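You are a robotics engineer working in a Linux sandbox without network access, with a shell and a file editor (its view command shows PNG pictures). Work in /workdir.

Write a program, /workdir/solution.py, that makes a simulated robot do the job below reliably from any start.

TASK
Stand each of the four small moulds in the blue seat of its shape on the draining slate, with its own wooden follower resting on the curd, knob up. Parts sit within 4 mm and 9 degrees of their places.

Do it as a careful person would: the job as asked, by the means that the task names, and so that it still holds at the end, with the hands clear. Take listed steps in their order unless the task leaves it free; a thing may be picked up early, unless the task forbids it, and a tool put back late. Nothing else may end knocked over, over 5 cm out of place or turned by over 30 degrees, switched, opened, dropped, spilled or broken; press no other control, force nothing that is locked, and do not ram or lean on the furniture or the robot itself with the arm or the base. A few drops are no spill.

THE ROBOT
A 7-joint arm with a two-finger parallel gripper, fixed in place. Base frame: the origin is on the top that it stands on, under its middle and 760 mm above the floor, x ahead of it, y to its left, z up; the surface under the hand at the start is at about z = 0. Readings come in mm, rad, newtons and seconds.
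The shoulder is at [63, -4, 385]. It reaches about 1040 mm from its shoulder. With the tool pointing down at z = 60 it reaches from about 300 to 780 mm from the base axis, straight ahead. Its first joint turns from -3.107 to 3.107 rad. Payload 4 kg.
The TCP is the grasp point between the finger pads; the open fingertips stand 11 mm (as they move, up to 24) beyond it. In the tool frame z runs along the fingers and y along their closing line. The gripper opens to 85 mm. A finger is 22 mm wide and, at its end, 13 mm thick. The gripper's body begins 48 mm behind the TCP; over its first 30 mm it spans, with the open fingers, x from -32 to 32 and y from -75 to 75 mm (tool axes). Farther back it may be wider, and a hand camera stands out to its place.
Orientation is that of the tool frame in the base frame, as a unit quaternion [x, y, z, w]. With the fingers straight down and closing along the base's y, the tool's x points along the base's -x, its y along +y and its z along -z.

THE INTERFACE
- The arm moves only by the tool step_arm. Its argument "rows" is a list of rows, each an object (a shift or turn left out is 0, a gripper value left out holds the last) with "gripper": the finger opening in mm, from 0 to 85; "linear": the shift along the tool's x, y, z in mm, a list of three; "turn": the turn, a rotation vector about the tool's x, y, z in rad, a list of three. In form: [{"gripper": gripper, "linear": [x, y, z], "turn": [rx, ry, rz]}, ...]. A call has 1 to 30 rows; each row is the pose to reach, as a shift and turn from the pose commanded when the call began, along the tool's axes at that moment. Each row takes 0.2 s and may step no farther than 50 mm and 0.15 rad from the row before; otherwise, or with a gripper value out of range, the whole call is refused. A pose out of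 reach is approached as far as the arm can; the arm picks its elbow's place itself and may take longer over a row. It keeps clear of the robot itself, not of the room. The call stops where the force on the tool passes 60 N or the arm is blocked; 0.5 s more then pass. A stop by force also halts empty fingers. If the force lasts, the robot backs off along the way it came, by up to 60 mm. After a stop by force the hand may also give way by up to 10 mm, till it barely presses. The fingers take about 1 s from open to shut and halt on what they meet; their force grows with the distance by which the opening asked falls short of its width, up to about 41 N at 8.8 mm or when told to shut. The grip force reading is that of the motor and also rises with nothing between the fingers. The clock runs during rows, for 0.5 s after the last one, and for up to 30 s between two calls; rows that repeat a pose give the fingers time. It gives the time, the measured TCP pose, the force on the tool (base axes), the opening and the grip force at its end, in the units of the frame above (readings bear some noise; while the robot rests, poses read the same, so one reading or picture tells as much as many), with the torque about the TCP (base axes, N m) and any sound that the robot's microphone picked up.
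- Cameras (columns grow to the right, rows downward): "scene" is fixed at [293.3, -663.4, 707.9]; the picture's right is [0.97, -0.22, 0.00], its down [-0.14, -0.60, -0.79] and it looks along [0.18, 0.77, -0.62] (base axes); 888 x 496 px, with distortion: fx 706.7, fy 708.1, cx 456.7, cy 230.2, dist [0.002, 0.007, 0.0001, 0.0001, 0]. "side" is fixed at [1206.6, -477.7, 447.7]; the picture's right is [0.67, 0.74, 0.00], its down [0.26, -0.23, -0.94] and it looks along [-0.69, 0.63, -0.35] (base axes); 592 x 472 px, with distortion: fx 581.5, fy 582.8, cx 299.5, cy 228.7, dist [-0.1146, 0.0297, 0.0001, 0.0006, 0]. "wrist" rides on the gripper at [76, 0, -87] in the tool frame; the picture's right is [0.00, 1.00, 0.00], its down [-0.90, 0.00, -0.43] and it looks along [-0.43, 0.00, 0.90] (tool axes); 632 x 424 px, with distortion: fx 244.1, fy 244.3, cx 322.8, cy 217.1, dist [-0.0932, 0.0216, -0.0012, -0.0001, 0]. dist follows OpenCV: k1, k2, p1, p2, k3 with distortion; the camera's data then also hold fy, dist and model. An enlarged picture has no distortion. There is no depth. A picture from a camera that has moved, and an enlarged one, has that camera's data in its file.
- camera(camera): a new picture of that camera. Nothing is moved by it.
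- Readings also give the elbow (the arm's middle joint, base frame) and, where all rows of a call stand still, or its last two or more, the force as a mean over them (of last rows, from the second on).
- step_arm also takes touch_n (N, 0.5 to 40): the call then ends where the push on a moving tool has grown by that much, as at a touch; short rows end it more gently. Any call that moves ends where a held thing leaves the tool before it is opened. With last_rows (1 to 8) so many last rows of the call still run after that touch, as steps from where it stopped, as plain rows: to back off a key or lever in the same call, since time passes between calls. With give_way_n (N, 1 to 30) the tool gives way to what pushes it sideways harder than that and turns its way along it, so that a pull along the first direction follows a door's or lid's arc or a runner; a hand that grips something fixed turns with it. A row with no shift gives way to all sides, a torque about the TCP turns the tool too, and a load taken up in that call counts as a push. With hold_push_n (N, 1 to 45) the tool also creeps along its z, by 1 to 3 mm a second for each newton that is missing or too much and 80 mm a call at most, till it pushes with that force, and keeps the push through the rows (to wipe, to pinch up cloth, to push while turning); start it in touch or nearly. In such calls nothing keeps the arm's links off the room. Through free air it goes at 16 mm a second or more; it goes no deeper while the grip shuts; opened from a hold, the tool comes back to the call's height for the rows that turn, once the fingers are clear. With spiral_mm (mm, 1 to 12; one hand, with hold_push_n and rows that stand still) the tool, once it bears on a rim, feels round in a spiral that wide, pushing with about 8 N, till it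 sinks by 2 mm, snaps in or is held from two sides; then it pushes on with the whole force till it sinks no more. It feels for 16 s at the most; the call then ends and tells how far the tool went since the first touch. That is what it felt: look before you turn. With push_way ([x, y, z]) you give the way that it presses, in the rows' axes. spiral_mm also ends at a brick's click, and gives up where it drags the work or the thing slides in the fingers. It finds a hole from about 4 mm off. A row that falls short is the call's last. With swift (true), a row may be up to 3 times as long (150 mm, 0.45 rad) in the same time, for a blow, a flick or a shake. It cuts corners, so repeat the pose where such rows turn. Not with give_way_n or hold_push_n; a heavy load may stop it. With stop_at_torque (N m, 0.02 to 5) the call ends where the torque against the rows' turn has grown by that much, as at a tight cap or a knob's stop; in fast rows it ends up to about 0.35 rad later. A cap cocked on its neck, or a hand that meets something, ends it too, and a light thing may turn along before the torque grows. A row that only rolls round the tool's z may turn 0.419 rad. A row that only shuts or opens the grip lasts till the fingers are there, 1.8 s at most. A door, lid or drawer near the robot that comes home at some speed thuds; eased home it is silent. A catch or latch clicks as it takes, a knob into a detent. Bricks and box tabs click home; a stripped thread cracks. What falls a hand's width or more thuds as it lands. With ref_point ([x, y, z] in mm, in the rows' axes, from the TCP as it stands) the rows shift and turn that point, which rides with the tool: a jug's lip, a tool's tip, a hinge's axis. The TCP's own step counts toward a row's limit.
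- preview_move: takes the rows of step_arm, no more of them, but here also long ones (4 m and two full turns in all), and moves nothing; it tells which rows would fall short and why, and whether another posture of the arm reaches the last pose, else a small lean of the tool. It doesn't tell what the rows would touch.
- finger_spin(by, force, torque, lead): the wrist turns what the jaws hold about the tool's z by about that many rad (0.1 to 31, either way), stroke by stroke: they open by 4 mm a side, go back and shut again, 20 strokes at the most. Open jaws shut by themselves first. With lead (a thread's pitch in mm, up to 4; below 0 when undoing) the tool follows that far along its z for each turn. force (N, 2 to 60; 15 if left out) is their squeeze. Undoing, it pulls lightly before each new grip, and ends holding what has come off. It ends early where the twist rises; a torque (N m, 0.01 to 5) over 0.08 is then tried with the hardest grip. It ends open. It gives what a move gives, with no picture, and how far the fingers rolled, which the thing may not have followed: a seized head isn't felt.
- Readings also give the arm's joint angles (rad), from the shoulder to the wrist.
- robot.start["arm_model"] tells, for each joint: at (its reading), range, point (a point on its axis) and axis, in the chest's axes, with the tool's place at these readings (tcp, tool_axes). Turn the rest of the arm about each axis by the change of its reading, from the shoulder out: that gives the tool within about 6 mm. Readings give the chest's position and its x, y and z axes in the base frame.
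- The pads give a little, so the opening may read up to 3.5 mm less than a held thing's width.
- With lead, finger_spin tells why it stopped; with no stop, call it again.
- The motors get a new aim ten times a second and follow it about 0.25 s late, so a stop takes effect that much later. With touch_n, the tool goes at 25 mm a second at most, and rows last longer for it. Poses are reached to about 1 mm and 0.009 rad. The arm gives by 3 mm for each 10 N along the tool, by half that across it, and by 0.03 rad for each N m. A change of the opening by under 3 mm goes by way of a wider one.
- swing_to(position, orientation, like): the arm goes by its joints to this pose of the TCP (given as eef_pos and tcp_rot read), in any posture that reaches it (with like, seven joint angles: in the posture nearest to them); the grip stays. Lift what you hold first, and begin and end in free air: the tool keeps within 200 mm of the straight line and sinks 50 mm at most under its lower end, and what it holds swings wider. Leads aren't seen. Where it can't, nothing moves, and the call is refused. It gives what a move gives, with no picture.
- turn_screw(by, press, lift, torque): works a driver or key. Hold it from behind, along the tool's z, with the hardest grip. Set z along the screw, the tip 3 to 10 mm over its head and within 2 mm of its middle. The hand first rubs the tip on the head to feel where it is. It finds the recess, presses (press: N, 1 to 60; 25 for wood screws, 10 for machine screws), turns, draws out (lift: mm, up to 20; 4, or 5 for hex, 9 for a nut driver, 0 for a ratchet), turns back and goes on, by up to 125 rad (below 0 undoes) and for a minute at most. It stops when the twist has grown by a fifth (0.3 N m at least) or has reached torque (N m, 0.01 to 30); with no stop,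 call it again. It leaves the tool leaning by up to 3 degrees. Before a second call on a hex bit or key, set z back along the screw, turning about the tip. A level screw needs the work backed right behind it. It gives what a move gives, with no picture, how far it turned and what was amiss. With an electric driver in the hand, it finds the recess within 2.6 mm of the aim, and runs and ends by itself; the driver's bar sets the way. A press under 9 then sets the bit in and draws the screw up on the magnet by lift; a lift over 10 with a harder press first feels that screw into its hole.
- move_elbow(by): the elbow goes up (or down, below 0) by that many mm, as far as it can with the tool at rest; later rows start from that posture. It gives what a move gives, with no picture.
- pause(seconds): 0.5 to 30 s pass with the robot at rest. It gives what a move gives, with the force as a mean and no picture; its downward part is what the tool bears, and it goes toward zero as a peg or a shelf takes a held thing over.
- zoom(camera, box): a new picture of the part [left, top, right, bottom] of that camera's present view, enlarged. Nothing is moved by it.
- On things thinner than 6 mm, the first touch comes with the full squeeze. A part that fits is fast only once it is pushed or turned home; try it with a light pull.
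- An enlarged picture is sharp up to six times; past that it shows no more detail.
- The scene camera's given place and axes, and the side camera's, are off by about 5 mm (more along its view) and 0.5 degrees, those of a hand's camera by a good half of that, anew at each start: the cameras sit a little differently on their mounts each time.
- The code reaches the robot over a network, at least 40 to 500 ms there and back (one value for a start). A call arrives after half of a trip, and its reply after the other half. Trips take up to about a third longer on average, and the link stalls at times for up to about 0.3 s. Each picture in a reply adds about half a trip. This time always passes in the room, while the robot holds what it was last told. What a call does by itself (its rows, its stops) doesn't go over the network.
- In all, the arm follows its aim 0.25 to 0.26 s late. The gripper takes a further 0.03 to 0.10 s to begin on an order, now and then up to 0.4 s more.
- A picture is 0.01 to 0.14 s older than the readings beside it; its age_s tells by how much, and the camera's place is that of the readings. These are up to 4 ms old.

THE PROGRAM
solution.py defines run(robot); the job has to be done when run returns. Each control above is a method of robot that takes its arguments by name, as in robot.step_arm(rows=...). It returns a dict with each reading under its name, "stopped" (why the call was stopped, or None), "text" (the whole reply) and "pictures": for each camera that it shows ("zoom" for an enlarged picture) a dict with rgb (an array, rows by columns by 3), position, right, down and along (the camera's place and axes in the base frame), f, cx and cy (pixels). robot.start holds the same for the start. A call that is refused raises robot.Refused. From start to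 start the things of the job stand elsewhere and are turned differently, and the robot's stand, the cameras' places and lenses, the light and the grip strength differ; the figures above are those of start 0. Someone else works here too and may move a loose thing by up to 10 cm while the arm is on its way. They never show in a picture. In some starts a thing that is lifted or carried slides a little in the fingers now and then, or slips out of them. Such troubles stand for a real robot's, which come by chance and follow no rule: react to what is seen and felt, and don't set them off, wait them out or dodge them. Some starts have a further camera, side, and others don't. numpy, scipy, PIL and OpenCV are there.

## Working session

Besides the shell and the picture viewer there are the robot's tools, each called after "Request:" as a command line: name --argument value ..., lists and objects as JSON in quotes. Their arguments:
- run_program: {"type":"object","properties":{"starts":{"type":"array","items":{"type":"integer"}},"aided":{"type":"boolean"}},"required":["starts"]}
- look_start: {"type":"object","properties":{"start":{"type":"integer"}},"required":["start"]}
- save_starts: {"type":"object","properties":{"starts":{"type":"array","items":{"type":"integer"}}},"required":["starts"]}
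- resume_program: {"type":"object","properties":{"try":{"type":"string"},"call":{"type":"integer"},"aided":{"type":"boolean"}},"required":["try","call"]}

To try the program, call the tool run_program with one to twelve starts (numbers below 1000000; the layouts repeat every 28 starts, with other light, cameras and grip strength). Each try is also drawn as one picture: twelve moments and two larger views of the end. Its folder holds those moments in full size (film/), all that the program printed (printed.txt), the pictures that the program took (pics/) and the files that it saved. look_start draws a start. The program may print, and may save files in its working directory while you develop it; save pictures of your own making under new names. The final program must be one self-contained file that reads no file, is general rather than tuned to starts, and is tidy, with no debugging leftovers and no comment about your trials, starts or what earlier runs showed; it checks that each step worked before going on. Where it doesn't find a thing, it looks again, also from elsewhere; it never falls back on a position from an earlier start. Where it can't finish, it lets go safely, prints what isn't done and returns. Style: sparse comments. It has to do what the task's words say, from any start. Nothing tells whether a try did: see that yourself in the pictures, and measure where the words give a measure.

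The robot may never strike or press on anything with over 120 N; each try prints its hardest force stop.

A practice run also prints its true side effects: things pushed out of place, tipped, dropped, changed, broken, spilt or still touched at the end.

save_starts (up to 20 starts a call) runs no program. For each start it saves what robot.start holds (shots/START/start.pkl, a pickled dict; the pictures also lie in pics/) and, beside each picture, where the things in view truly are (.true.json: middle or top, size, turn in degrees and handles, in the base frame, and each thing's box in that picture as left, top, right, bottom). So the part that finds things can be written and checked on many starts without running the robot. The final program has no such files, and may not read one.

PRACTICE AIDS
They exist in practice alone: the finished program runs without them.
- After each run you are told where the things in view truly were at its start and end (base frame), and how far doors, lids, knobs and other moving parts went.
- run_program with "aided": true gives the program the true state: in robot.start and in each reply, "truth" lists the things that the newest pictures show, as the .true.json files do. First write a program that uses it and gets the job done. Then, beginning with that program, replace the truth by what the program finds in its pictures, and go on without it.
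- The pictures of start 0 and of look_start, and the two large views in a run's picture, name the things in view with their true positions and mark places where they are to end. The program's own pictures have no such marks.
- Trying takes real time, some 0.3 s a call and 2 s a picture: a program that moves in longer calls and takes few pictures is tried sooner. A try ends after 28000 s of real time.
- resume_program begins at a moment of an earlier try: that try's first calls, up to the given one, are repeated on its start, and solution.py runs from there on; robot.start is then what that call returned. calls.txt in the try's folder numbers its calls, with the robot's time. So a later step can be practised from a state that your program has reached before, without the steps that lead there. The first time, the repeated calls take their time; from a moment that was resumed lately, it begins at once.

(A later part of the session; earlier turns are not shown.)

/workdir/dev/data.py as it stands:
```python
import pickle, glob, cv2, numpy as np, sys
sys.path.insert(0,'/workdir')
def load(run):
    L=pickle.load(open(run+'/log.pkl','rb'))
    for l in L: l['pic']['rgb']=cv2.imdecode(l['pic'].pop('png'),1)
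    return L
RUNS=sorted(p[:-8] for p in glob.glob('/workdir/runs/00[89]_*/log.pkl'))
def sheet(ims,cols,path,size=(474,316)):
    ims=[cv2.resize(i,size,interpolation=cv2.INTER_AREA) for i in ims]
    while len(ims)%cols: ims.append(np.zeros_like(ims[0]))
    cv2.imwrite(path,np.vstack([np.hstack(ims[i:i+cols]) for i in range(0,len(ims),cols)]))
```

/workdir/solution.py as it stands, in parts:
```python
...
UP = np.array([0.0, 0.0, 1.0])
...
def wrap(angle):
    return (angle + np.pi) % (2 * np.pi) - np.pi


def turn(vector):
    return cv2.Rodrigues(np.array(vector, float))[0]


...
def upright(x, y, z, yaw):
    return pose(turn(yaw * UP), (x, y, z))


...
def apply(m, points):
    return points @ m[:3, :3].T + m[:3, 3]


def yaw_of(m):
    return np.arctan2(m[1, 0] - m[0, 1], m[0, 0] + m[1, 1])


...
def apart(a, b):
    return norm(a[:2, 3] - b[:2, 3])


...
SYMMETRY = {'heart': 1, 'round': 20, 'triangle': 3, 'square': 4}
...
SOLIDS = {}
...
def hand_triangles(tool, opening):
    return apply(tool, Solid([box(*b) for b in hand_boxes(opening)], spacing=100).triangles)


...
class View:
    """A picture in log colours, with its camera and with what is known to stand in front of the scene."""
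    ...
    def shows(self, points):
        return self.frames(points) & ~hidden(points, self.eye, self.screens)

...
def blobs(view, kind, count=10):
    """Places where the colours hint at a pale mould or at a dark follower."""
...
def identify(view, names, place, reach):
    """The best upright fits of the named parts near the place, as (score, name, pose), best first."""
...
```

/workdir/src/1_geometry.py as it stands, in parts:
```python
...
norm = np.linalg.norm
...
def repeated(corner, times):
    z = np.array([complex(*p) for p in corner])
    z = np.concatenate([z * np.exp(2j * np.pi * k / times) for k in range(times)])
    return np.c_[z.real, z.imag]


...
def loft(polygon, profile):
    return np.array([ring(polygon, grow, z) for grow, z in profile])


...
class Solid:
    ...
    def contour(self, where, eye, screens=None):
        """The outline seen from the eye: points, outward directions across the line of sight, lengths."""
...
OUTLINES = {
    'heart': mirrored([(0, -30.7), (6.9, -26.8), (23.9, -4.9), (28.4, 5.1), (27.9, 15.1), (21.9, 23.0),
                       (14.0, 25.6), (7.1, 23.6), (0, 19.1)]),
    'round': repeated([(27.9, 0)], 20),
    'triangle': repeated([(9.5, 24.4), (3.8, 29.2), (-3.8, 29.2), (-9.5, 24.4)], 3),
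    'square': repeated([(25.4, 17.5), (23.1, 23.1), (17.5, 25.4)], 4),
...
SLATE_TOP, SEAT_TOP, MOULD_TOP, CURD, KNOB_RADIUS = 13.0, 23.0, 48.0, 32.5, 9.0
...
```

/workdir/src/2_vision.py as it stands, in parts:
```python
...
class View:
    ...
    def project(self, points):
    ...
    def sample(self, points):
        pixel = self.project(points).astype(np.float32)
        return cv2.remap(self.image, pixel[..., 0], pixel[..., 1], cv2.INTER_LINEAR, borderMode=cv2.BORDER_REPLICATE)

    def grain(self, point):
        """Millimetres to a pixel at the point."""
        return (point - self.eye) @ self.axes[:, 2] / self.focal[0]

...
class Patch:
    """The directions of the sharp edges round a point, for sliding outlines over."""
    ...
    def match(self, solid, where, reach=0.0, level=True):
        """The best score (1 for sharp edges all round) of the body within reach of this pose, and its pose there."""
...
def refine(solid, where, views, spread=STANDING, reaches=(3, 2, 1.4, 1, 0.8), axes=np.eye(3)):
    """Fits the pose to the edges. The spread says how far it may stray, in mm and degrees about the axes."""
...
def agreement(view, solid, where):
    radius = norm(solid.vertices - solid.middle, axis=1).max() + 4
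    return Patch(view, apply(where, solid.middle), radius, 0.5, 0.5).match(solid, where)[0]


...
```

```bash
cd /workdir/dev && cat > t_parts.py <<'EOF'
from data import *
from solution import *
import time
cal=pickle.load(open('cal.pkl','rb'))
def true_pose(t,name,z):
    y=np.radians(t['yaw']); m=SOLIDS[name].middle
    c=np.array(t['centre'],float)-turn(y*UP)@m
    return upright(c[0],c[1],z,y)
def yerr(name,a,b):
    k=SYMMETRY[name[0]]; return np.degrees(wrap(k*(yaw_of(a)-yaw_of(b)))/k)
if __name__=='__main__':
  for r in RUNS[int(sys.argv[1])::2]:
    L=load(r); slate,m=cal[r]; z=slate[2,3]
    for l in L:
        if l['tag']!='survey': continue
        v=View(l['pic'],m,hand_triangles(l['tool'],l['w']))
        T={n:true_pose(l['T'][' '.join(n)],n,z) for n in SOLIDS if ' '.join(n) in l['T']}
        vis={n for n,w in T.items() if v.shows(apply(w,SOLIDS[n].vertices)).mean()>0.9}
        t0=time.time(); out=[]; got=set(); fp=[]
        for kind in ('mould','follower'):
            B=blobs(v,kind)
            for i,p in enumerate(B):
                f=identify(v,[n for n in SOLIDS if n[1]==kind],np.array([p[0],p[1],z]),18)
                if not f: continue
                s,n,w=f[0]; s2=max([x[0] for x in f if x[1]!=n],default=0)
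                near=[k for k in T if apart(T[k],w)<12]
                if near and near[0][1]==kind:
                    k=near[0]; got.add(k)
                    out.append('%s%s#%d %.2f/%.2f%s %.1f/%.0f'%(k[0][0],k[1][0],i,s,s2,'' if k==n else ' WRONG',apart(T[k],w),yerr(k,w,T[k]) if k[0]!='round' else 0))
                else: fp.append('%s%.2f'%(kind[0],s))
        print(r[-7:],'|'.join(out),'MISS',[k for k in vis-got],'fp',sorted(fp,key=lambda x:-float(x[1:]))[:3],len(fp),'%.1fs'%(time.time()-t0),flush=True)
EOF
(OMP_NUM_THREADS=1 python3 t_parts.py 0 > /tmp/a0 2>&1 & OMP_NUM_THREADS=1 python3 t_parts.py 1 > /tmp/a1 2>&1; wait); cat /tmp/a0 /tmp/a1
```

```text
start21 tm#1 0.87/0.59 1.7/0|sm#5 0.73/0.35 2.2/-0|rf#0 0.73/0.50 2.1/0|sf#1 0.73/0.45 2.2/-1 MISS [] fp ['f0.49', 'm0.46', 'f0.27'] 16 9.0s
start21 rm#0 0.83/0.52 1.7/0|sm#1 0.50/0.42 WRONG 3.8/31|hm#2 0.83/0.59 1.6/0|hf#0 0.69/0.51 1.6/-2|tf#2 0.68/0.53 2.3/-0|rf#4 0.64/0.49 1.6/0|sf#5 0.64/0.44 1.4/-0 MISS [] fp ['m0.43', 'f0.28', 'f0.27'] 13 8.8s
start28 sm#1 0.92/0.53 0.8/-1|tm#2 0.80/0.58 0.3/-1|rf#0 0.77/0.52 1.4/0 MISS [] fp ['m0.65', 'm0.50', 'm0.46'] 16 8.5s
start28 tm#5 0.16/0.15 WRONG 4.2/-47 MISS [] fp ['m0.32', 'f0.30', 'm0.28'] 13 6.4s
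start28 rm#0 0.91/0.56 0.8/0|tm#1 0.59/0.49 1.9/-0|hm#2 0.67/0.64 4.9/3|hf#0 0.64/0.42 1.3/-1|sf#1 0.73/0.40 0.8/0|tf#3 0.72/0.54 1.4/0 MISS [] fp ['m0.45', 'f0.26', 'f0.25'] 14 8.7s
start33 sm#1 0.90/0.53 1.8/-0|tm#2 0.79/0.51 1.3/-1|hm#5 0.76/0.46 1.2/0|sf#0 0.85/0.65 0.9/1|rf#1 0.60/0.44 1.7/0 MISS [] fp ['m0.46', 'm0.40', 'f0.37'] 15 9.8s
start33 hm#0 0.81/0.51 0.9/-0|rm#1 0.81/0.49 1.6/0|hm#2 0.49/0.47 2.2/115|rf#0 0.60/0.40 0.6/0|sf#1 0.75/0.41 0.8/-0|tf#2 0.73/0.55 1.6/0|hf#4 0.51/0.41 1.9/2 MISS [] fp ['f0.42', 'f0.36', 'f0.25'] 10 8.1s
start33 tm#2 0.46/0.36 1.1/-0|hm#6 0.48/0.47 0.8/-0|tf#0 0.79/0.50 0.9/-0|hf#1 0.61/0.51 1.3/1|sf#5 0.36/0.33 0.3/-0 MISS [] fp ['m0.47', 'm0.37', 'f0.35'] 15 10.9s
start33 rm#4 0.82/0.50 0.5/0|rm#5 0.82/0.49 0.5/0|tf#1 0.79/0.59 0.4/-1|hf#5 0.70/0.51 0.7/-1|sf#8 0.31/0.27 WRONG 4.6/30 MISS [] fp ['m0.28', 'f0.28', 'm0.27'] 15 10.5s
start37 tm#0 0.85/0.60 0.6/-0|sm#2 0.72/0.46 0.8/-0|rf#1 0.71/0.42 0.9/0|tf#2 0.80/0.56 0.8/-0|sf#3 0.70/0.43 0.7/-0 MISS [] fp ['m0.52', 'm0.50', 'f0.42'] 14 9.1s
start37 sm#5 0.30/0.26 WRONG 5.0/-30|rf#0 0.74/0.52 0.6/0|sf#1 0.62/0.51 0.6/0 MISS [] fp ['f0.34', 'm0.29', 'f0.27'] 17 9.2s
start37 sm#0 0.81/0.52 0.8/-2|hm#1 0.90/0.64 0.5/-0|rm#3 0.77/0.50 0.2/0|hm#5 0.90/0.63 0.5/-0|sm#6 0.89/0.53 0.3/-1|hf#0 0.71/0.44 0.6/1|sf#3 0.71/0.47 0.8/-0 MISS [] fp ['m0.44', 'f0.38', 'f0.24'] 13 9.2s
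start40 tm#0 0.91/0.68 1.8/0|sm#3 0.78/0.42 1.1/0|rm#4 0.75/0.51 0.7/0|rf#0 0.65/0.49 1.3/0 MISS [] fp ['m0.58', 'm0.48', 'm0.46'] 16 7.6s
start40 rm#0 0.70/0.49 2.0/0|rm#1 0.71/0.46 2.0/0|rf#9 0.22/0.22 WRONG 5.7/0 MISS [] fp ['f0.37', 'm0.29', 'f0.28'] 12 6.4s
start40 sm#0 0.61/0.54 4.1/9|hm#1 0.87/0.67 2.1/-1|sm#2 0.87/0.42 2.3/0|hf#0 0.64/0.44 1.1/1|sf#1 0.63/0.41 1.5/-1|tf#3 0.74/0.55 1.4/-0 MISS [] fp ['m0.48', 'm0.30', 'f0.29'] 14 8.2s
start40 hm#0 0.45/0.43 6.4/127|hm#2 0.66/0.41 2.0/-0|hf#1 0.62/0.45 1.0/-0|sf#3 0.31/0.30 WRONG 3.7/-40 MISS [] fp ['f0.38', 'f0.38', 'm0.23'] 14 7.5s
start45 tm#0 0.92/0.67 1.1/-0|hm#1 0.82/0.66 1.8/-1|hf#0 0.80/0.66 2.2/0|rf#1 0.58/0.46 1.4/0|sf#2 0.71/0.41 1.2/1|tf#3 0.61/0.44 1.2/0 MISS [] fp ['f0.40', 'm0.34', 'm0.31'] 14 9.6s
start45 rm#0 0.51/0.47 WRONG 9.4/0|sm#2 0.54/0.44 0.9/-0|hf#0 0.71/0.48 1.4/-0|sf#2 0.57/0.41 0.3/-0|rf#3 0.21/0.20 2.4/0 MISS [] fp ['f0.30', 'm0.25', 'm0.24'] 10 7.2s
start45 sm#0 0.70/0.42 0.5/-0|rm#1 0.62/0.47 0.6/0|hf#0 0.51/0.43 0.2/0|rf#1 0.61/0.46 0.8/0 MISS [] fp ['m0.55', 'f0.42', 'm0.35'] 16 10.6s
start45 sm#1 0.57/0.49 2.1/-8|sm#6 0.77/0.39 0.3/-1|hf#0 0.73/0.51 0.5/-1 MISS [] fp ['f0.42', 'f0.34', 'm0.30'] 17 10.7s
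_start3 tm#1 0.42/0.30 2.1/1|tf#0 0.78/0.57 2.1/0|rf#2 0.66/0.43 3.0/0 MISS [] fp ['m0.47', 'm0.41', 'm0.35'] 17 9.7s
_start3 tm#6 0.57/0.44 0.7/-5|tm#8 0.65/0.54 1.0/0|tf#0 0.80/0.56 0.2/1|rf#1 0.69/0.48 1.2/0|sf#2 0.67/0.39 0.7/-0 MISS [] fp ['m0.47', 'm0.34', 'm0.33'] 15 8.8s
_start3 tm#0 0.86/0.59 2.2/0|rm#2 0.76/0.50 1.9/0|sm#3 0.83/0.49 1.8/-0|hm#4 0.87/0.61 2.1/1|sm#6 0.83/0.42 1.8/-0|hf#0 0.75/0.56 1.4/0|rf#5 0.49/0.39 3.5/0 MISS [] fp ['m0.45', 'f0.36', 'f0.28'] 13 9.7s
_start3 hm#0 0.80/0.48 0.9/1|sm#2 0.82/0.49 0.2/-0|sm#3 0.82/0.49 0.2/-0|hf#0 0.78/0.57 0.0/-0|rf#1 0.74/0.55 1.1/0 MISS [] fp ['f0.37', 'f0.36', 'f0.26'] 12 8.1s
start29 sm#1 0.93/0.53 0.6/0|sm#3 0.93/0.53 0.6/0|tm#8 0.73/0.50 1.4/0|rf#0 0.57/0.43 0.8/0 MISS [] fp ['f0.47', 'f0.47', 'f0.40'] 16 9.1s
start29 rm#0 0.75/0.46 0.8/0|hm#1 0.71/0.62 0.8/0|tm#2 0.93/0.60 0.5/0|tm#3 0.93/0.61 0.5/0|tf#0 0.74/0.59 0.4/1|hf#1 0.70/0.57 0.9/0|rf#2 0.61/0.47 0.5/0|sf#4 0.40/0.35 0.2/-0 MISS [] fp ['f0.52', 'f0.44', 'f0.36'] 10 9.2s
start29 hm#3 0.60/0.46 1.2/-6|rm#6 0.47/0.39 0.8/0|sf#0 0.79/0.50 0.2/0 MISS [] fp ['m0.50', 'f0.48', 'm0.38'] 17 10.4s
start29 hm#1 0.40/0.35 WRONG 2.7/-59|rm#3 0.79/0.50 0.3/0|rm#6 0.79/0.50 0.3/0|sf#2 0.67/0.35 0.3/-1|tf#5 0.45/0.39 0.7/0 MISS [] fp ['f0.42', 'm0.34', 'm0.31'] 15 10.3s
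start35 sm#2 0.69/0.40 1.3/-1|tm#3 0.76/0.55 1.2/-0|sf#0 0.68/0.41 1.1/0|tf#1 0.78/0.52 1.9/0 MISS [] fp ['m0.45', 'f0.31', 'f0.26'] 16 9.3s
start35 rm#0 0.65/0.50 4.1/0|sm#1 0.89/0.43 1.0/-0|hm#2 0.90/0.61 1.0/-0|sm#3 0.89/0.52 1.0/-0|tm#5 0.84/0.52 0.7/-0|rf#0 0.65/0.47 0.9/0|hf#3 0.70/0.48 1.6/-0 MISS [] fp ['m0.47', 'f0.26', 'f0.26'] 13 9.6s
start38 tm#1 0.87/0.54 0.8/-0|tf#0 0.72/0.50 0.9/-1|rf#1 0.69/0.49 0.1/0|sf#2 0.67/0.43 0.5/1 MISS [] fp ['m0.46', 'f0.43', 'f0.31'] 14 8.1s
start38 hm#0 0.83/0.57 0.8/1|rm#1 0.60/0.38 0.9/0|sm#2 0.85/0.47 0.2/0|tf#0 0.75/0.58 1.7/-0|hf#1 0.68/0.49 0.4/-0|rf#2 0.69/0.45 1.1/0 MISS [] fp ['f0.48', 'f0.34', 'f0.30'] 12 7.5s
start38 hm#2 0.69/0.46 0.9/0|hf#0 0.78/0.65 0.9/-0|sf#1 0.68/0.51 1.4/0 MISS [] fp ['m0.46', 'm0.40', 'f0.27'] 17 8.5s
start38 hm#4 0.80/0.52 0.6/0|hm#5 0.80/0.47 0.6/0|rm#6 0.79/0.50 0.3/0|hf#1 0.73/0.55 0.9/-0 MISS [] fp ['f0.43', 'm0.30', 'm0.27'] 16 9.3s
start41 tm#0 0.84/0.64 0.4/-0|rf#0 0.74/0.52 0.8/0|tf#7 0.34/0.24 0.6/-1 MISS [] fp ['m0.58', 'm0.55', 'm0.33'] 17 8.8s
start41 tm#0 0.74/0.57 1.2/-1|rf#0 0.76/0.52 0.7/0 MISS [] fp ['f0.31', 'm0.28', 'm0.24'] 17 7.0s
start41 hm#0 0.89/0.67 1.1/-1|rm#1 0.80/0.49 0.3/0|sm#2 0.91/0.51 0.6/0|sm#3 0.91/0.50 0.6/0|hf#0 0.68/0.53 0.8/-0|tf#1 0.74/0.47 0.6/-1|sf#3 0.56/0.35 0.8/1 MISS [] fp ['m0.55', 'f0.31', 'm0.24'] 13 9.1s
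start50 tm#1 0.89/0.63 2.0/-0|sm#2 0.74/0.46 2.3/1|rf#0 0.76/0.48 1.9/0 MISS [] fp ['m0.48', 'm0.47', 'f0.42'] 17 10.0s
start50 tm#0 0.62/0.50 0.8/-1|sm#1 0.66/0.46 1.2/1|rf#0 0.75/0.48 1.1/0|tf#6 0.44/0.36 1.9/0 MISS [] fp ['f0.38', 'f0.30', 'm0.29'] 16 8.1s
start50 sm#0 0.67/0.63 2.3/2|hm#1 0.82/0.64 1.8/0|rm#2 0.80/0.53 2.0/0|sf#0 0.69/0.46 1.4/-1|tf#1 0.79/0.57 1.2/2|hf#3 0.63/0.45 1.0/1 MISS [] fp ['m0.47', 'm0.31', 'f0.28'] 14 9.0s
```

```bash
cd /workdir/dev && cat > t_sheet.py <<'EOF'
from data import *
ims=[]
for r in RUNS:
    L=[l for l in load(r) if l['tag']=='survey']
    ims.append(L[0]['pic']['rgb'][...,::-1].copy())
sheet(ims,4,'a.jpg')
EOF
python3 t_sheet.py
```

```text
(no output)
```

View /workdir/dev/a.jpg

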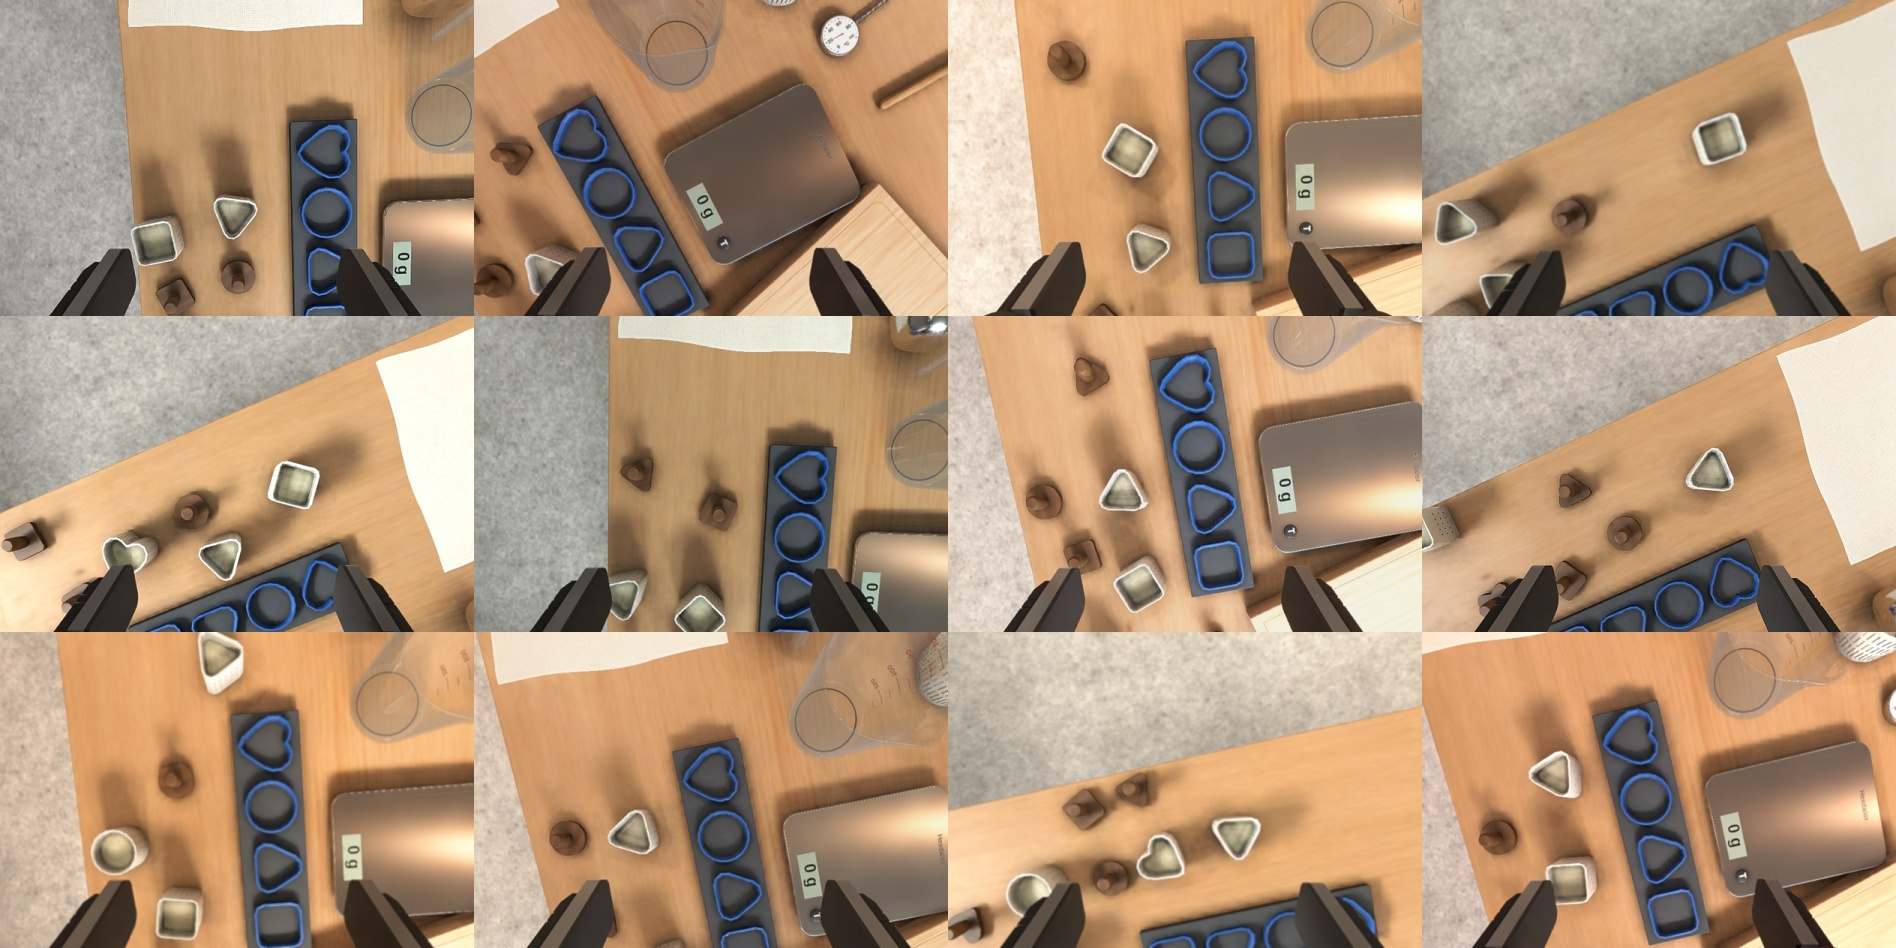

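```bash
cd /workdir/dev && cat > t_close.py <<'EOF'
from t_parts import *
for r in RUNS[int(sys.argv[1])::2]:
    L=load(r); slate,m=cal[r]; z=slate[2,3]; out=[]; t0=time.time()
    for l in L:
        n=tuple(l['tag'].split())
        if n not in SOLIDS: continue
        v=View(l['pic'],m,hand_triangles(l['tool'],l['w']))
        T=true_pose(l['T'][l['tag']],n,z)
        f=identify(v,[k for k in SOLIDS if k[1]==n[1]],T[:3,3]+[5,-4,0],14)
        if not f: out.append(n[0][0]+n[1][0]+' none'); continue
        s,k,w=f[0]; s2=max([x[0] for x in f if x[1]!=k],default=0)
        d=(w-T)[:2,3]
        out.append('%s%s %.2f/%.2f%s %.1f,%.1f/%.0f'%(n[0][0],n[1][0],s,s2,'' if k==n else ' WRONG',*d,yerr(n,w,T) if n[0]!='round' else 0))
    print(r[-7:],'|'.join(out),'%.1f'%(time.time()-t0),flush=True)
EOF
(OMP_NUM_THREADS=1 python3 t_close.py 0 > /tmp/a0 2>&1 & OMP_NUM_THREADS=1 python3 t_close.py 1 > /tmp/a1 2>&1; wait); cat /tmp/a0 /tmp/a1
cat > t_sheet.py <<'EOF'
from data import *
ims=[]
for r in RUNS[:3]:
    ims+=[l['pic']['rgb'][...,::-1].copy() for l in load(r) if len(l['tag'].split())==2]
sheet(ims,6,'a.jpg',(316,211))
EOF
python3 t_sheet.py
```

```text
start21 tf 0.72/0.49 0.2,1.1/-1|hf 0.74/0.49 0.7,0.6/-1|rm 0.80/0.47 0.9,1.0/0|hm 0.82/0.54 0.9,0.3/-0|sf 0.72/0.41 -0.2,0.9/-0|rf 0.74/0.44 1.1,0.3/0|sm 0.81/0.34 0.9,0.6/-0|tm 0.87/0.56 0.3,1.3/0 3.9
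start28 hf 0.78/0.57 -0.5,-0.7/-1|hm 0.88/0.60 -1.5,-0.7/-1|rm 0.81/0.50 -0.5,-0.8/0|tf 0.77/0.53 -1.0,-0.3/-0|sf 0.78/0.43 -0.7,-0.2/0|tm 0.85/0.57 -0.9,-0.9/-1|sm 0.89/0.53 -1.2,-0.7/-1|rf 0.68/0.42 -0.2,-0.2/0 4.4
start33 rm 0.88/0.48 -1.2,0.3/0|hf 0.73/0.45 -1.1,1.1/1|tf 0.79/0.49 -1.5,0.7/-0|sf 0.78/0.47 -1.0,0.6/-0|hm 0.86/0.58 -0.7,0.8/0|tm 0.84/0.51 -1.6,0.4/-0|rf 0.65/0.39 -1.2,1.1/0|sm 0.91/0.49 -2.0,0.5/-0 4.5
start37 rm 0.89/0.48 0.1,0.3/0|hf 0.79/0.46 0.6,-0.4/-0|hm 0.87/0.60 0.5,-0.0/-0|sm 0.89/0.48 0.6,0.5/-0|sf 0.77/0.38 0.2,-0.2/0|tm 0.90/0.56 0.7,-0.6/-0|rf 0.69/0.44 0.2,-0.2/0|tf 0.77/0.52 0.3,-0.4/-1 3.6
start40 sf 0.69/0.38 -1.2,-1.2/-0|hf 0.78/0.46 -1.0,-1.0/0|tf 0.82/0.53 -0.2,-1.5/-0|hm 0.83/0.62 -0.9,-1.4/-1|sm 0.90/0.53 -1.2,-1.5/0|rm 0.91/0.48 -0.7,-1.0/0|rf 0.76/0.46 -0.6,-1.0/0|tm 0.90/0.57 -1.1,-1.0/-0 3.5
start45 hf 0.79/0.59 -1.4,1.0/0|sm 0.86/0.50 -0.4,0.8/0|rm 0.83/0.49 -0.7,0.6/0|rf 0.61/0.39 -0.8,0.8/0|sf 0.72/0.42 -0.9,1.1/0|hm 0.90/0.65 -0.3,2.0/-1|tf 0.64/0.45 -0.1,1.6/-0|tm 0.84/0.51 -0.5,1.0/-0 4.3
_start3 rm 0.88/0.48 -1.8,-0.9/0|hm 0.86/0.63 -1.4,-0.2/0|hf 0.77/0.49 -0.5,-0.3/-0|sm 0.90/0.49 -0.3,-0.2/-0|tm 0.87/0.52 -0.6,-0.2/0|rf 0.68/0.44 -1.2,0.3/0|tf 0.79/0.49 -0.3,0.6/0|sf 0.73/0.41 -0.2,1.0/-0 4.1
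start29 tf 0.77/0.54 -0.2,0.5/0|sf 0.76/0.44 -0.2,0.3/-1|rm 0.88/0.46 -0.1,1.1/0|hf 0.80/0.57 0.7,1.1/0|hm 0.89/0.56 -0.3,0.6/-1|tm 0.92/0.56 0.4,1.0/-0|rf 0.62/0.43 -0.4,0.5/0|sm 0.92/0.53 0.1,0.6/0 4.7
start35 rf 0.71/0.42 0.8,0.3/0|rm 0.69/0.45 2.1,1.5/0|hm 0.88/0.61 1.1,0.1/-1|hf 0.73/0.48 1.0,-0.1/0|sm 0.86/0.48 0.7,-0.5/-0|tm 0.88/0.53 0.3,0.1/-0|sf 0.75/0.42 0.7,0.6/0|tf 0.76/0.49 0.9,-0.2/0 4.2
start38 rm 0.79/0.49 -0.4,-0.2/0|hm 0.87/0.59 -0.5,-0.1/-0|hf 0.73/0.43 -0.4,-0.4/0|sf 0.70/0.40 -0.0,-0.5/0|sm 0.79/0.49 -0.5,-0.2/0|rf 0.69/0.42 -0.8,-0.1/0|tf 0.78/0.51 -1.0,-1.0/0|tm 0.88/0.56 -1.0,-0.7/-0 4.2
start41 rm 0.84/0.51 -0.6,-0.4/0|hm 0.86/0.62 -0.8,-0.3/-0|sf 0.64/0.39 -0.5,-0.7/1|hf 0.74/0.44 -0.8,-1.2/-1|sm 0.86/0.44 -16.0,2.7/3|tf 0.81/0.58 -0.4,-0.8/-0|tm 0.88/0.60 -0.3,-0.5/-1|rf 0.69/0.41 0.0,-0.2/0 4.2
start50 hm 0.89/0.66 -0.7,-1.1/0|rm 0.85/0.47 -1.0,-1.2/0|hf 0.72/0.50 -0.4,-1.0/1|sf 0.71/0.41 -1.2,-0.8/-1|tf 0.79/0.51 -0.7,-1.1/1|sm 0.90/0.54 -1.2,-1.4/1|rf 0.71/0.46 -1.0,-1.4/0|tm 0.45/0.37 -6.0,-2.8/-2 3.8
```

View /workdir/dev/a.jpg

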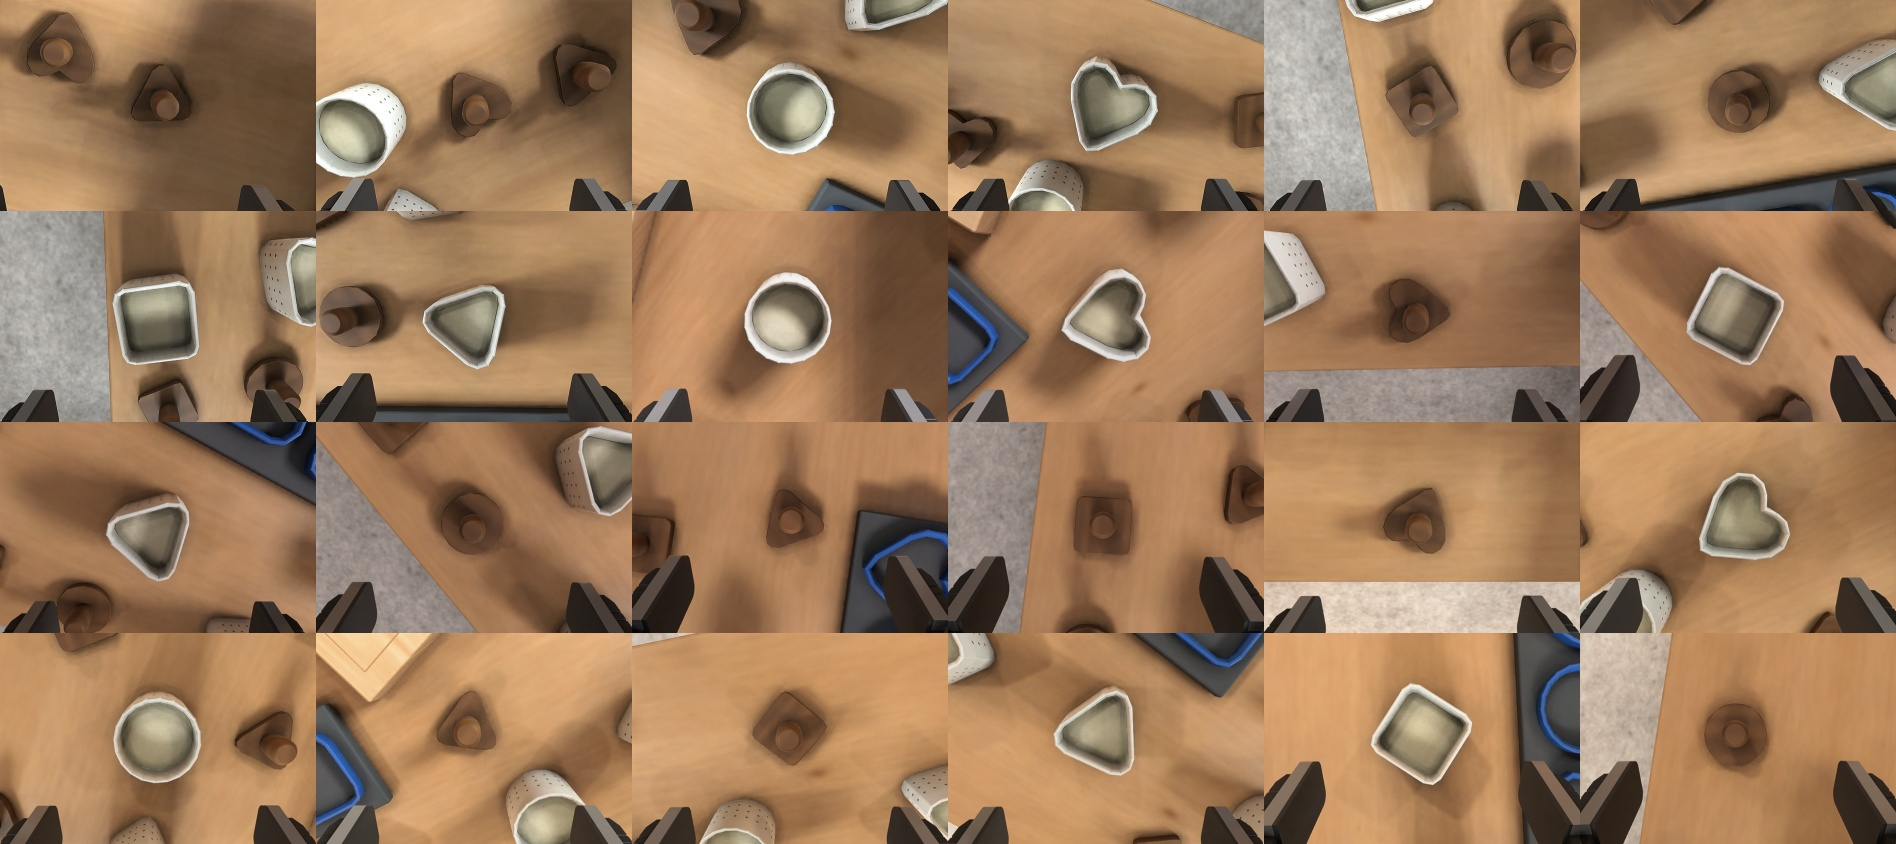

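```bash
cd /workdir/dev && cat > t_col.py <<'EOF'
from t_parts import *
rows=[]
def cols(v,n,w):
    o=OUTLINES[n[0]]
    def med(p):
        p=apply(w,p); c=v.sample(p[None])[0]; return np.median(c,0)
    if n[1]=='mould': a=med(loft(o,[(-1.2,47.5)])[0]); b=med(np.c_[o*0.4,np.full(len(o),CURD)])
    else: a=med(np.c_[o*0.6,np.full(len(o),8.7)]); b=med(np.c_[o*0.15,np.full(len(o),39)])
    c=med(np.c_[repeated([(45,0)],24),np.zeros(24)])
    return np.array([a,b,c])
for r in RUNS[int(sys.argv[1])::2]:
    L=load(r); slate,m=cal[r]; z=slate[2,3]
    for j,l in enumerate(L):
        if l['tag']!='survey': continue
        v=View(l['pic'],m,hand_triangles(l['tool'],l['w']))
        T={n:true_pose(l['T'][' '.join(n)],n,z) for n in SOLIDS if ' '.join(n) in l['T']}
        vis={n:v.shows(apply(w,SOLIDS[n].vertices)).mean() for n,w in T.items()}
        for kind in ('mould','follower'):
            for i,p in enumerate(blobs(v,kind,14)):
                f=identify(v,[n for n in SOLIDS if n[1]==kind],np.array([p[0],p[1],z]),26)
                if not f: continue
                s,n,w=f[0]
                k=min((k for k in T if k[1]==kind),key=lambda k:norm(T[k][:2,3]-p[:2]))
                rows.append(dict(run=r,j=j,i=i,kind=kind,s=s,n=n,w=w,k=k,dblob=norm(T[k][:2,3]-p[:2]),d=apart(T[k],w),ye=yerr(k,w,T[k]),vis=vis,c=cols(v,n,w),p=p,s2=max([x[0] for x in f if x[1]!=n],default=0)))
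pickle.dump(rows,open('/tmp/rows%s.pkl'%sys.argv[1],'wb'))
EOF
(OMP_NUM_THREADS=1 python3 t_col.py 0 > /tmp/a0 2>&1 & OMP_NUM_THREADS=1 python3 t_col.py 1 > /tmp/a1 2>&1; wait); cat /tmp/a0 /tmp/a1
cat > t_col2.py <<'EOF'
from t_parts import *
R=pickle.load(open('/tmp/rows0.pkl','rb'))+pickle.load(open('/tmp/rows1.pkl','rb'))
for kind in ('mould','follower'):
    good=[r for r in R if r['kind']==kind and r['d']<4 and r['n']==r['k']]
    bad=[r for r in R if r['kind']==kind and r['d']>15 and r['s']>0.4]
    for nm,G in (('good',good),('bad',bad)):
        c=np.array([r['c'] for r in G]); pale=c[...,2]-c[...,0]; light=c.mean(2)
        print(kind,nm,len(G))
        for lab,x in (('score',[r['s'] for r in G]),('paleA',pale[:,0]),('paleB',pale[:,1]),('paleC',pale[:,2]),('A-C light',light[:,0]-light[:,2]),('A-B light',light[:,0]-light[:,1]),('lightA',light[:,0]),('dblob',[r['dblob'] for r in G]),('rank',[r['i'] for r in G])):
            print('   ',lab,np.percentile(x,[0,5,25,50,75,95,100]).round(2))
# recall
seen={}
for r in R:
    for n,f in r['vis'].items(): seen.setdefault((r['run'],r['j'],n),[f,0,99])
    key=(r['run'],r['j'],r['k'])
    if r['d']<4 and r['n']==r['k'] and (abs(r['ye'])<6 or r['k'][0]=='round'): seen[key][1]=max(seen[key][1],r['s'])
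    seen[key][2]=min(seen[key][2],r['dblob'])
print([(k[0][-2:],k[1],k[2],np.round(v,2).tolist()) for k,v in seen.items() if v[0]>0.85 and v[1]<0.58], sum(v[0]>0.85 for v in seen.values()))
EOF
python3 t_col2.py
```

```text
mould good 97
    score [0.15 0.44 0.7  0.8  0.87 0.92 0.93]
    paleA [-0.38 -0.2  -0.11 -0.08 -0.04 -0.02 -0.  ]
    paleB [-0.4  -0.36 -0.26 -0.22 -0.19 -0.16 -0.  ]
    paleC [-0.68 -0.65 -0.58 -0.53 -0.47 -0.4  -0.36]
    A-C light [0.01 0.18 0.35 0.4  0.47 0.58 0.83]
    A-B light [-0.19  0.05  0.34  0.43  0.49  0.67  0.75]
    lightA [4.89 5.26 5.39 5.48 5.55 5.61 5.62]
    dblob [ 4.62  6.53  9.82 15.81 21.87 28.6  37.57]
    rank [ 0.  0.  1.  2.  3.  6. 11.]
mould bad 50
    score [0.4  0.41 0.45 0.47 0.5  0.59 0.65]
    paleA [-0.03  0.04  0.23  0.43  0.61  0.72  0.91]
    paleB [-0.1  -0.07 -0.01  0.02  0.07  0.1   0.11]
    paleC [-0.16 -0.11 -0.04  0.05  0.12  0.19  0.31]
    A-C light [-0.54 -0.33 -0.17 -0.04  0.04  0.11  0.15]
    A-B light [-0.62 -0.41 -0.22 -0.12 -0.03  0.11  0.14]
    lightA [4.1  4.31 4.46 4.56 4.64 4.8  4.84]
    dblob [ 82.9  100.04 114.31 133.85 146.06 199.42 235.  ]
    rank [ 3.  3.  6.  8. 10. 13. 13.]
follower good 86
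    score [0.26 0.41 0.63 0.69 0.74 0.79 0.85]
    paleA [-0.78 -0.65 -0.61 -0.56 -0.48 -0.29 -0.13]
    paleB [-0.81 -0.67 -0.61 -0.56 -0.48 -0.3  -0.11]
    paleC [-0.71 -0.66 -0.59 -0.53 -0.49 -0.4  -0.31]
    A-C light [-0.82 -0.66 -0.59 -0.55 -0.49 -0.31 -0.11]
    A-B light [-0.27 -0.23 -0.13 -0.09 -0.05  0.09  0.56]
    lightA [4.19 4.31 4.5  4.6  4.69 4.84 5.09]
    dblob [ 2.28  6.33  8.06 11.35 14.8  25.38 31.06]
    rank [0. 0. 0. 1. 2. 5. 9.]
follower bad 42
    score [0.4  0.4  0.42 0.43 0.46 0.52 0.53]
    paleA [-0.39 -0.33 -0.25 -0.2  -0.18 -0.03 -0.01]
    paleB [-0.35 -0.32 -0.27 -0.2  -0.16 -0.    0.02]
    paleC [-0.68 -0.61 -0.56 -0.52 -0.48 -0.39 -0.3 ]
    A-C light [-0.49 -0.38 -0.18 -0.08 -0.    0.43  0.7 ]
    A-B light [-0.38 -0.32 -0.25 -0.11  0.06  0.18  0.52]
    lightA [4.55 4.69 4.84 4.95 5.1  5.44 5.57]
    dblob [ 64.75  72.05  97.65 122.55 169.38 372.94 496.69]
    rank [ 0.    1.1   6.25  9.   11.   13.   13.  ]
[('28', 9, ('heart', 'mould'), [1.0, 0.0, 4.17]), ('45', 7, ('round', 'follower'), [1.0, 0.58, 10.38]), ('45', 8, ('square', 'follower'), [1.0, 0.57, 10.59]), ('29', 7, ('round', 'follower'), [1.0, 0.57, 15.87]), ('29', 9, ('heart', 'mould'), [1.0, 0.0, 15.81]), ('35', 8, ('round', 'mould'), [1.0, 0.0, 7.92]), ('41', 9, ('square', 'follower'), [1.0, 0.56, 11.4])] 118
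```

```bash
cd /workdir/dev && cat > draw.py <<'EOF'
from t_parts import *
def overlay(v,items,crop=None,scale=1):
    im=v.picture['rgb'][...,::-1].copy()
    if scale!=1: im=cv2.resize(im,None,fx=scale,fy=scale,interpolation=cv2.INTER_CUBIC)
    for solid,w,col in items:
        p,_,_=solid.contour(w,v.eye,v.screens)
        for x,y in (v.project(p)+0.5)*scale-0.5: cv2.circle(im,(int(x*16),int(y*16)),10,col,-1,cv2.LINE_AA,4)
    if crop is not None:
        c=(v.project(crop[0])*scale).astype(int); h=int(crop[1]/v.grain(crop[0])*scale)
        im=np.pad(im,((h+900,h+900),(h+900,h+900),(0,0)))[c[1]+900:c[1]+900+2*h,c[0]+900:c[0]+900+2*h]
    return im
EOF
cat > t_x.py <<'EOF'
from draw import *
ims=[]
for key,j,n in (('28',9,('heart','mould')),('29',9,('heart','mould')),('35',8,('round','mould'))):
    r=[r for r in RUNS if r.endswith(key)][0]; l=load(r)[j]; slate,m=cal[r]; z=slate[2,3]
    v=View(l['pic'],m,hand_triangles(l['tool'],l['w'])); T=true_pose(l['T'][' '.join(n)],n,z)
    p=min(blobs(v,'mould'),key=lambda p:norm(p[:2]-T[:2,3]))
    f=identify(v,[k for k in SOLIDS if k[1]=='mould'],np.array([p[0],p[1],z]),26)
    T2=refine(SOLIDS[n],T,[v]); print([(round(s,2),k[0],round(apart(w,T),1)) for s,k,w in f],agreement(v,SOLIDS[n],T2),apart(T2,T))
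    patch=Patch(v,T[:3,3]+22*UP,70,1.0,1.0); print(patch.match(SOLIDS[n],T2,10)[0],patch.step)
    ims+=[overlay(v,[(SOLIDS[f[0][1]],f[0][2],(0,0,255))],(T[:3,3]+20*UP,60),3),overlay(v,[(SOLIDS[n],T2,(0,255,0))],(T[:3,3]+20*UP,60),3)]
sheet(ims,4,'a.jpg',(420,420))
EOF
python3 t_x.py
```

```text
[(0.67, 'heart', np.float64(4.9)), (0.65, 'heart', np.float64(3.3)), (0.64, 'triangle', np.float64(1.0)), (0.63, 'triangle', np.float64(1.8)), (0.48, 'round', np.float64(5.7)), (0.4, 'square', np.float64(9.4))] 0.8322810530662537 0.7943310367489603
0.8222567439079285 1.0
[(0.6, 'heart', np.float64(1.2)), (0.59, 'heart', np.float64(1.6)), (0.46, 'triangle', np.float64(3.9)), (0.45, 'triangle', np.float64(6.1)), (0.36, 'square', np.float64(7.8)), (0.35, 'round', np.float64(6.0))] 0.6821988224983215 0.727531126009788
0.6956681609153748 1.0
[(0.65, 'round', np.float64(4.1)), (0.5, 'heart', np.float64(4.3)), (0.49, 'square', np.float64(4.2)), (0.48, 'heart', np.float64(5.5)), (0.47, 'square', np.float64(4.1)), (0.45, 'triangle', np.float64(5.4))] 0.7557699680328369 1.6839892715237372
0.7779335975646973 1.0
```

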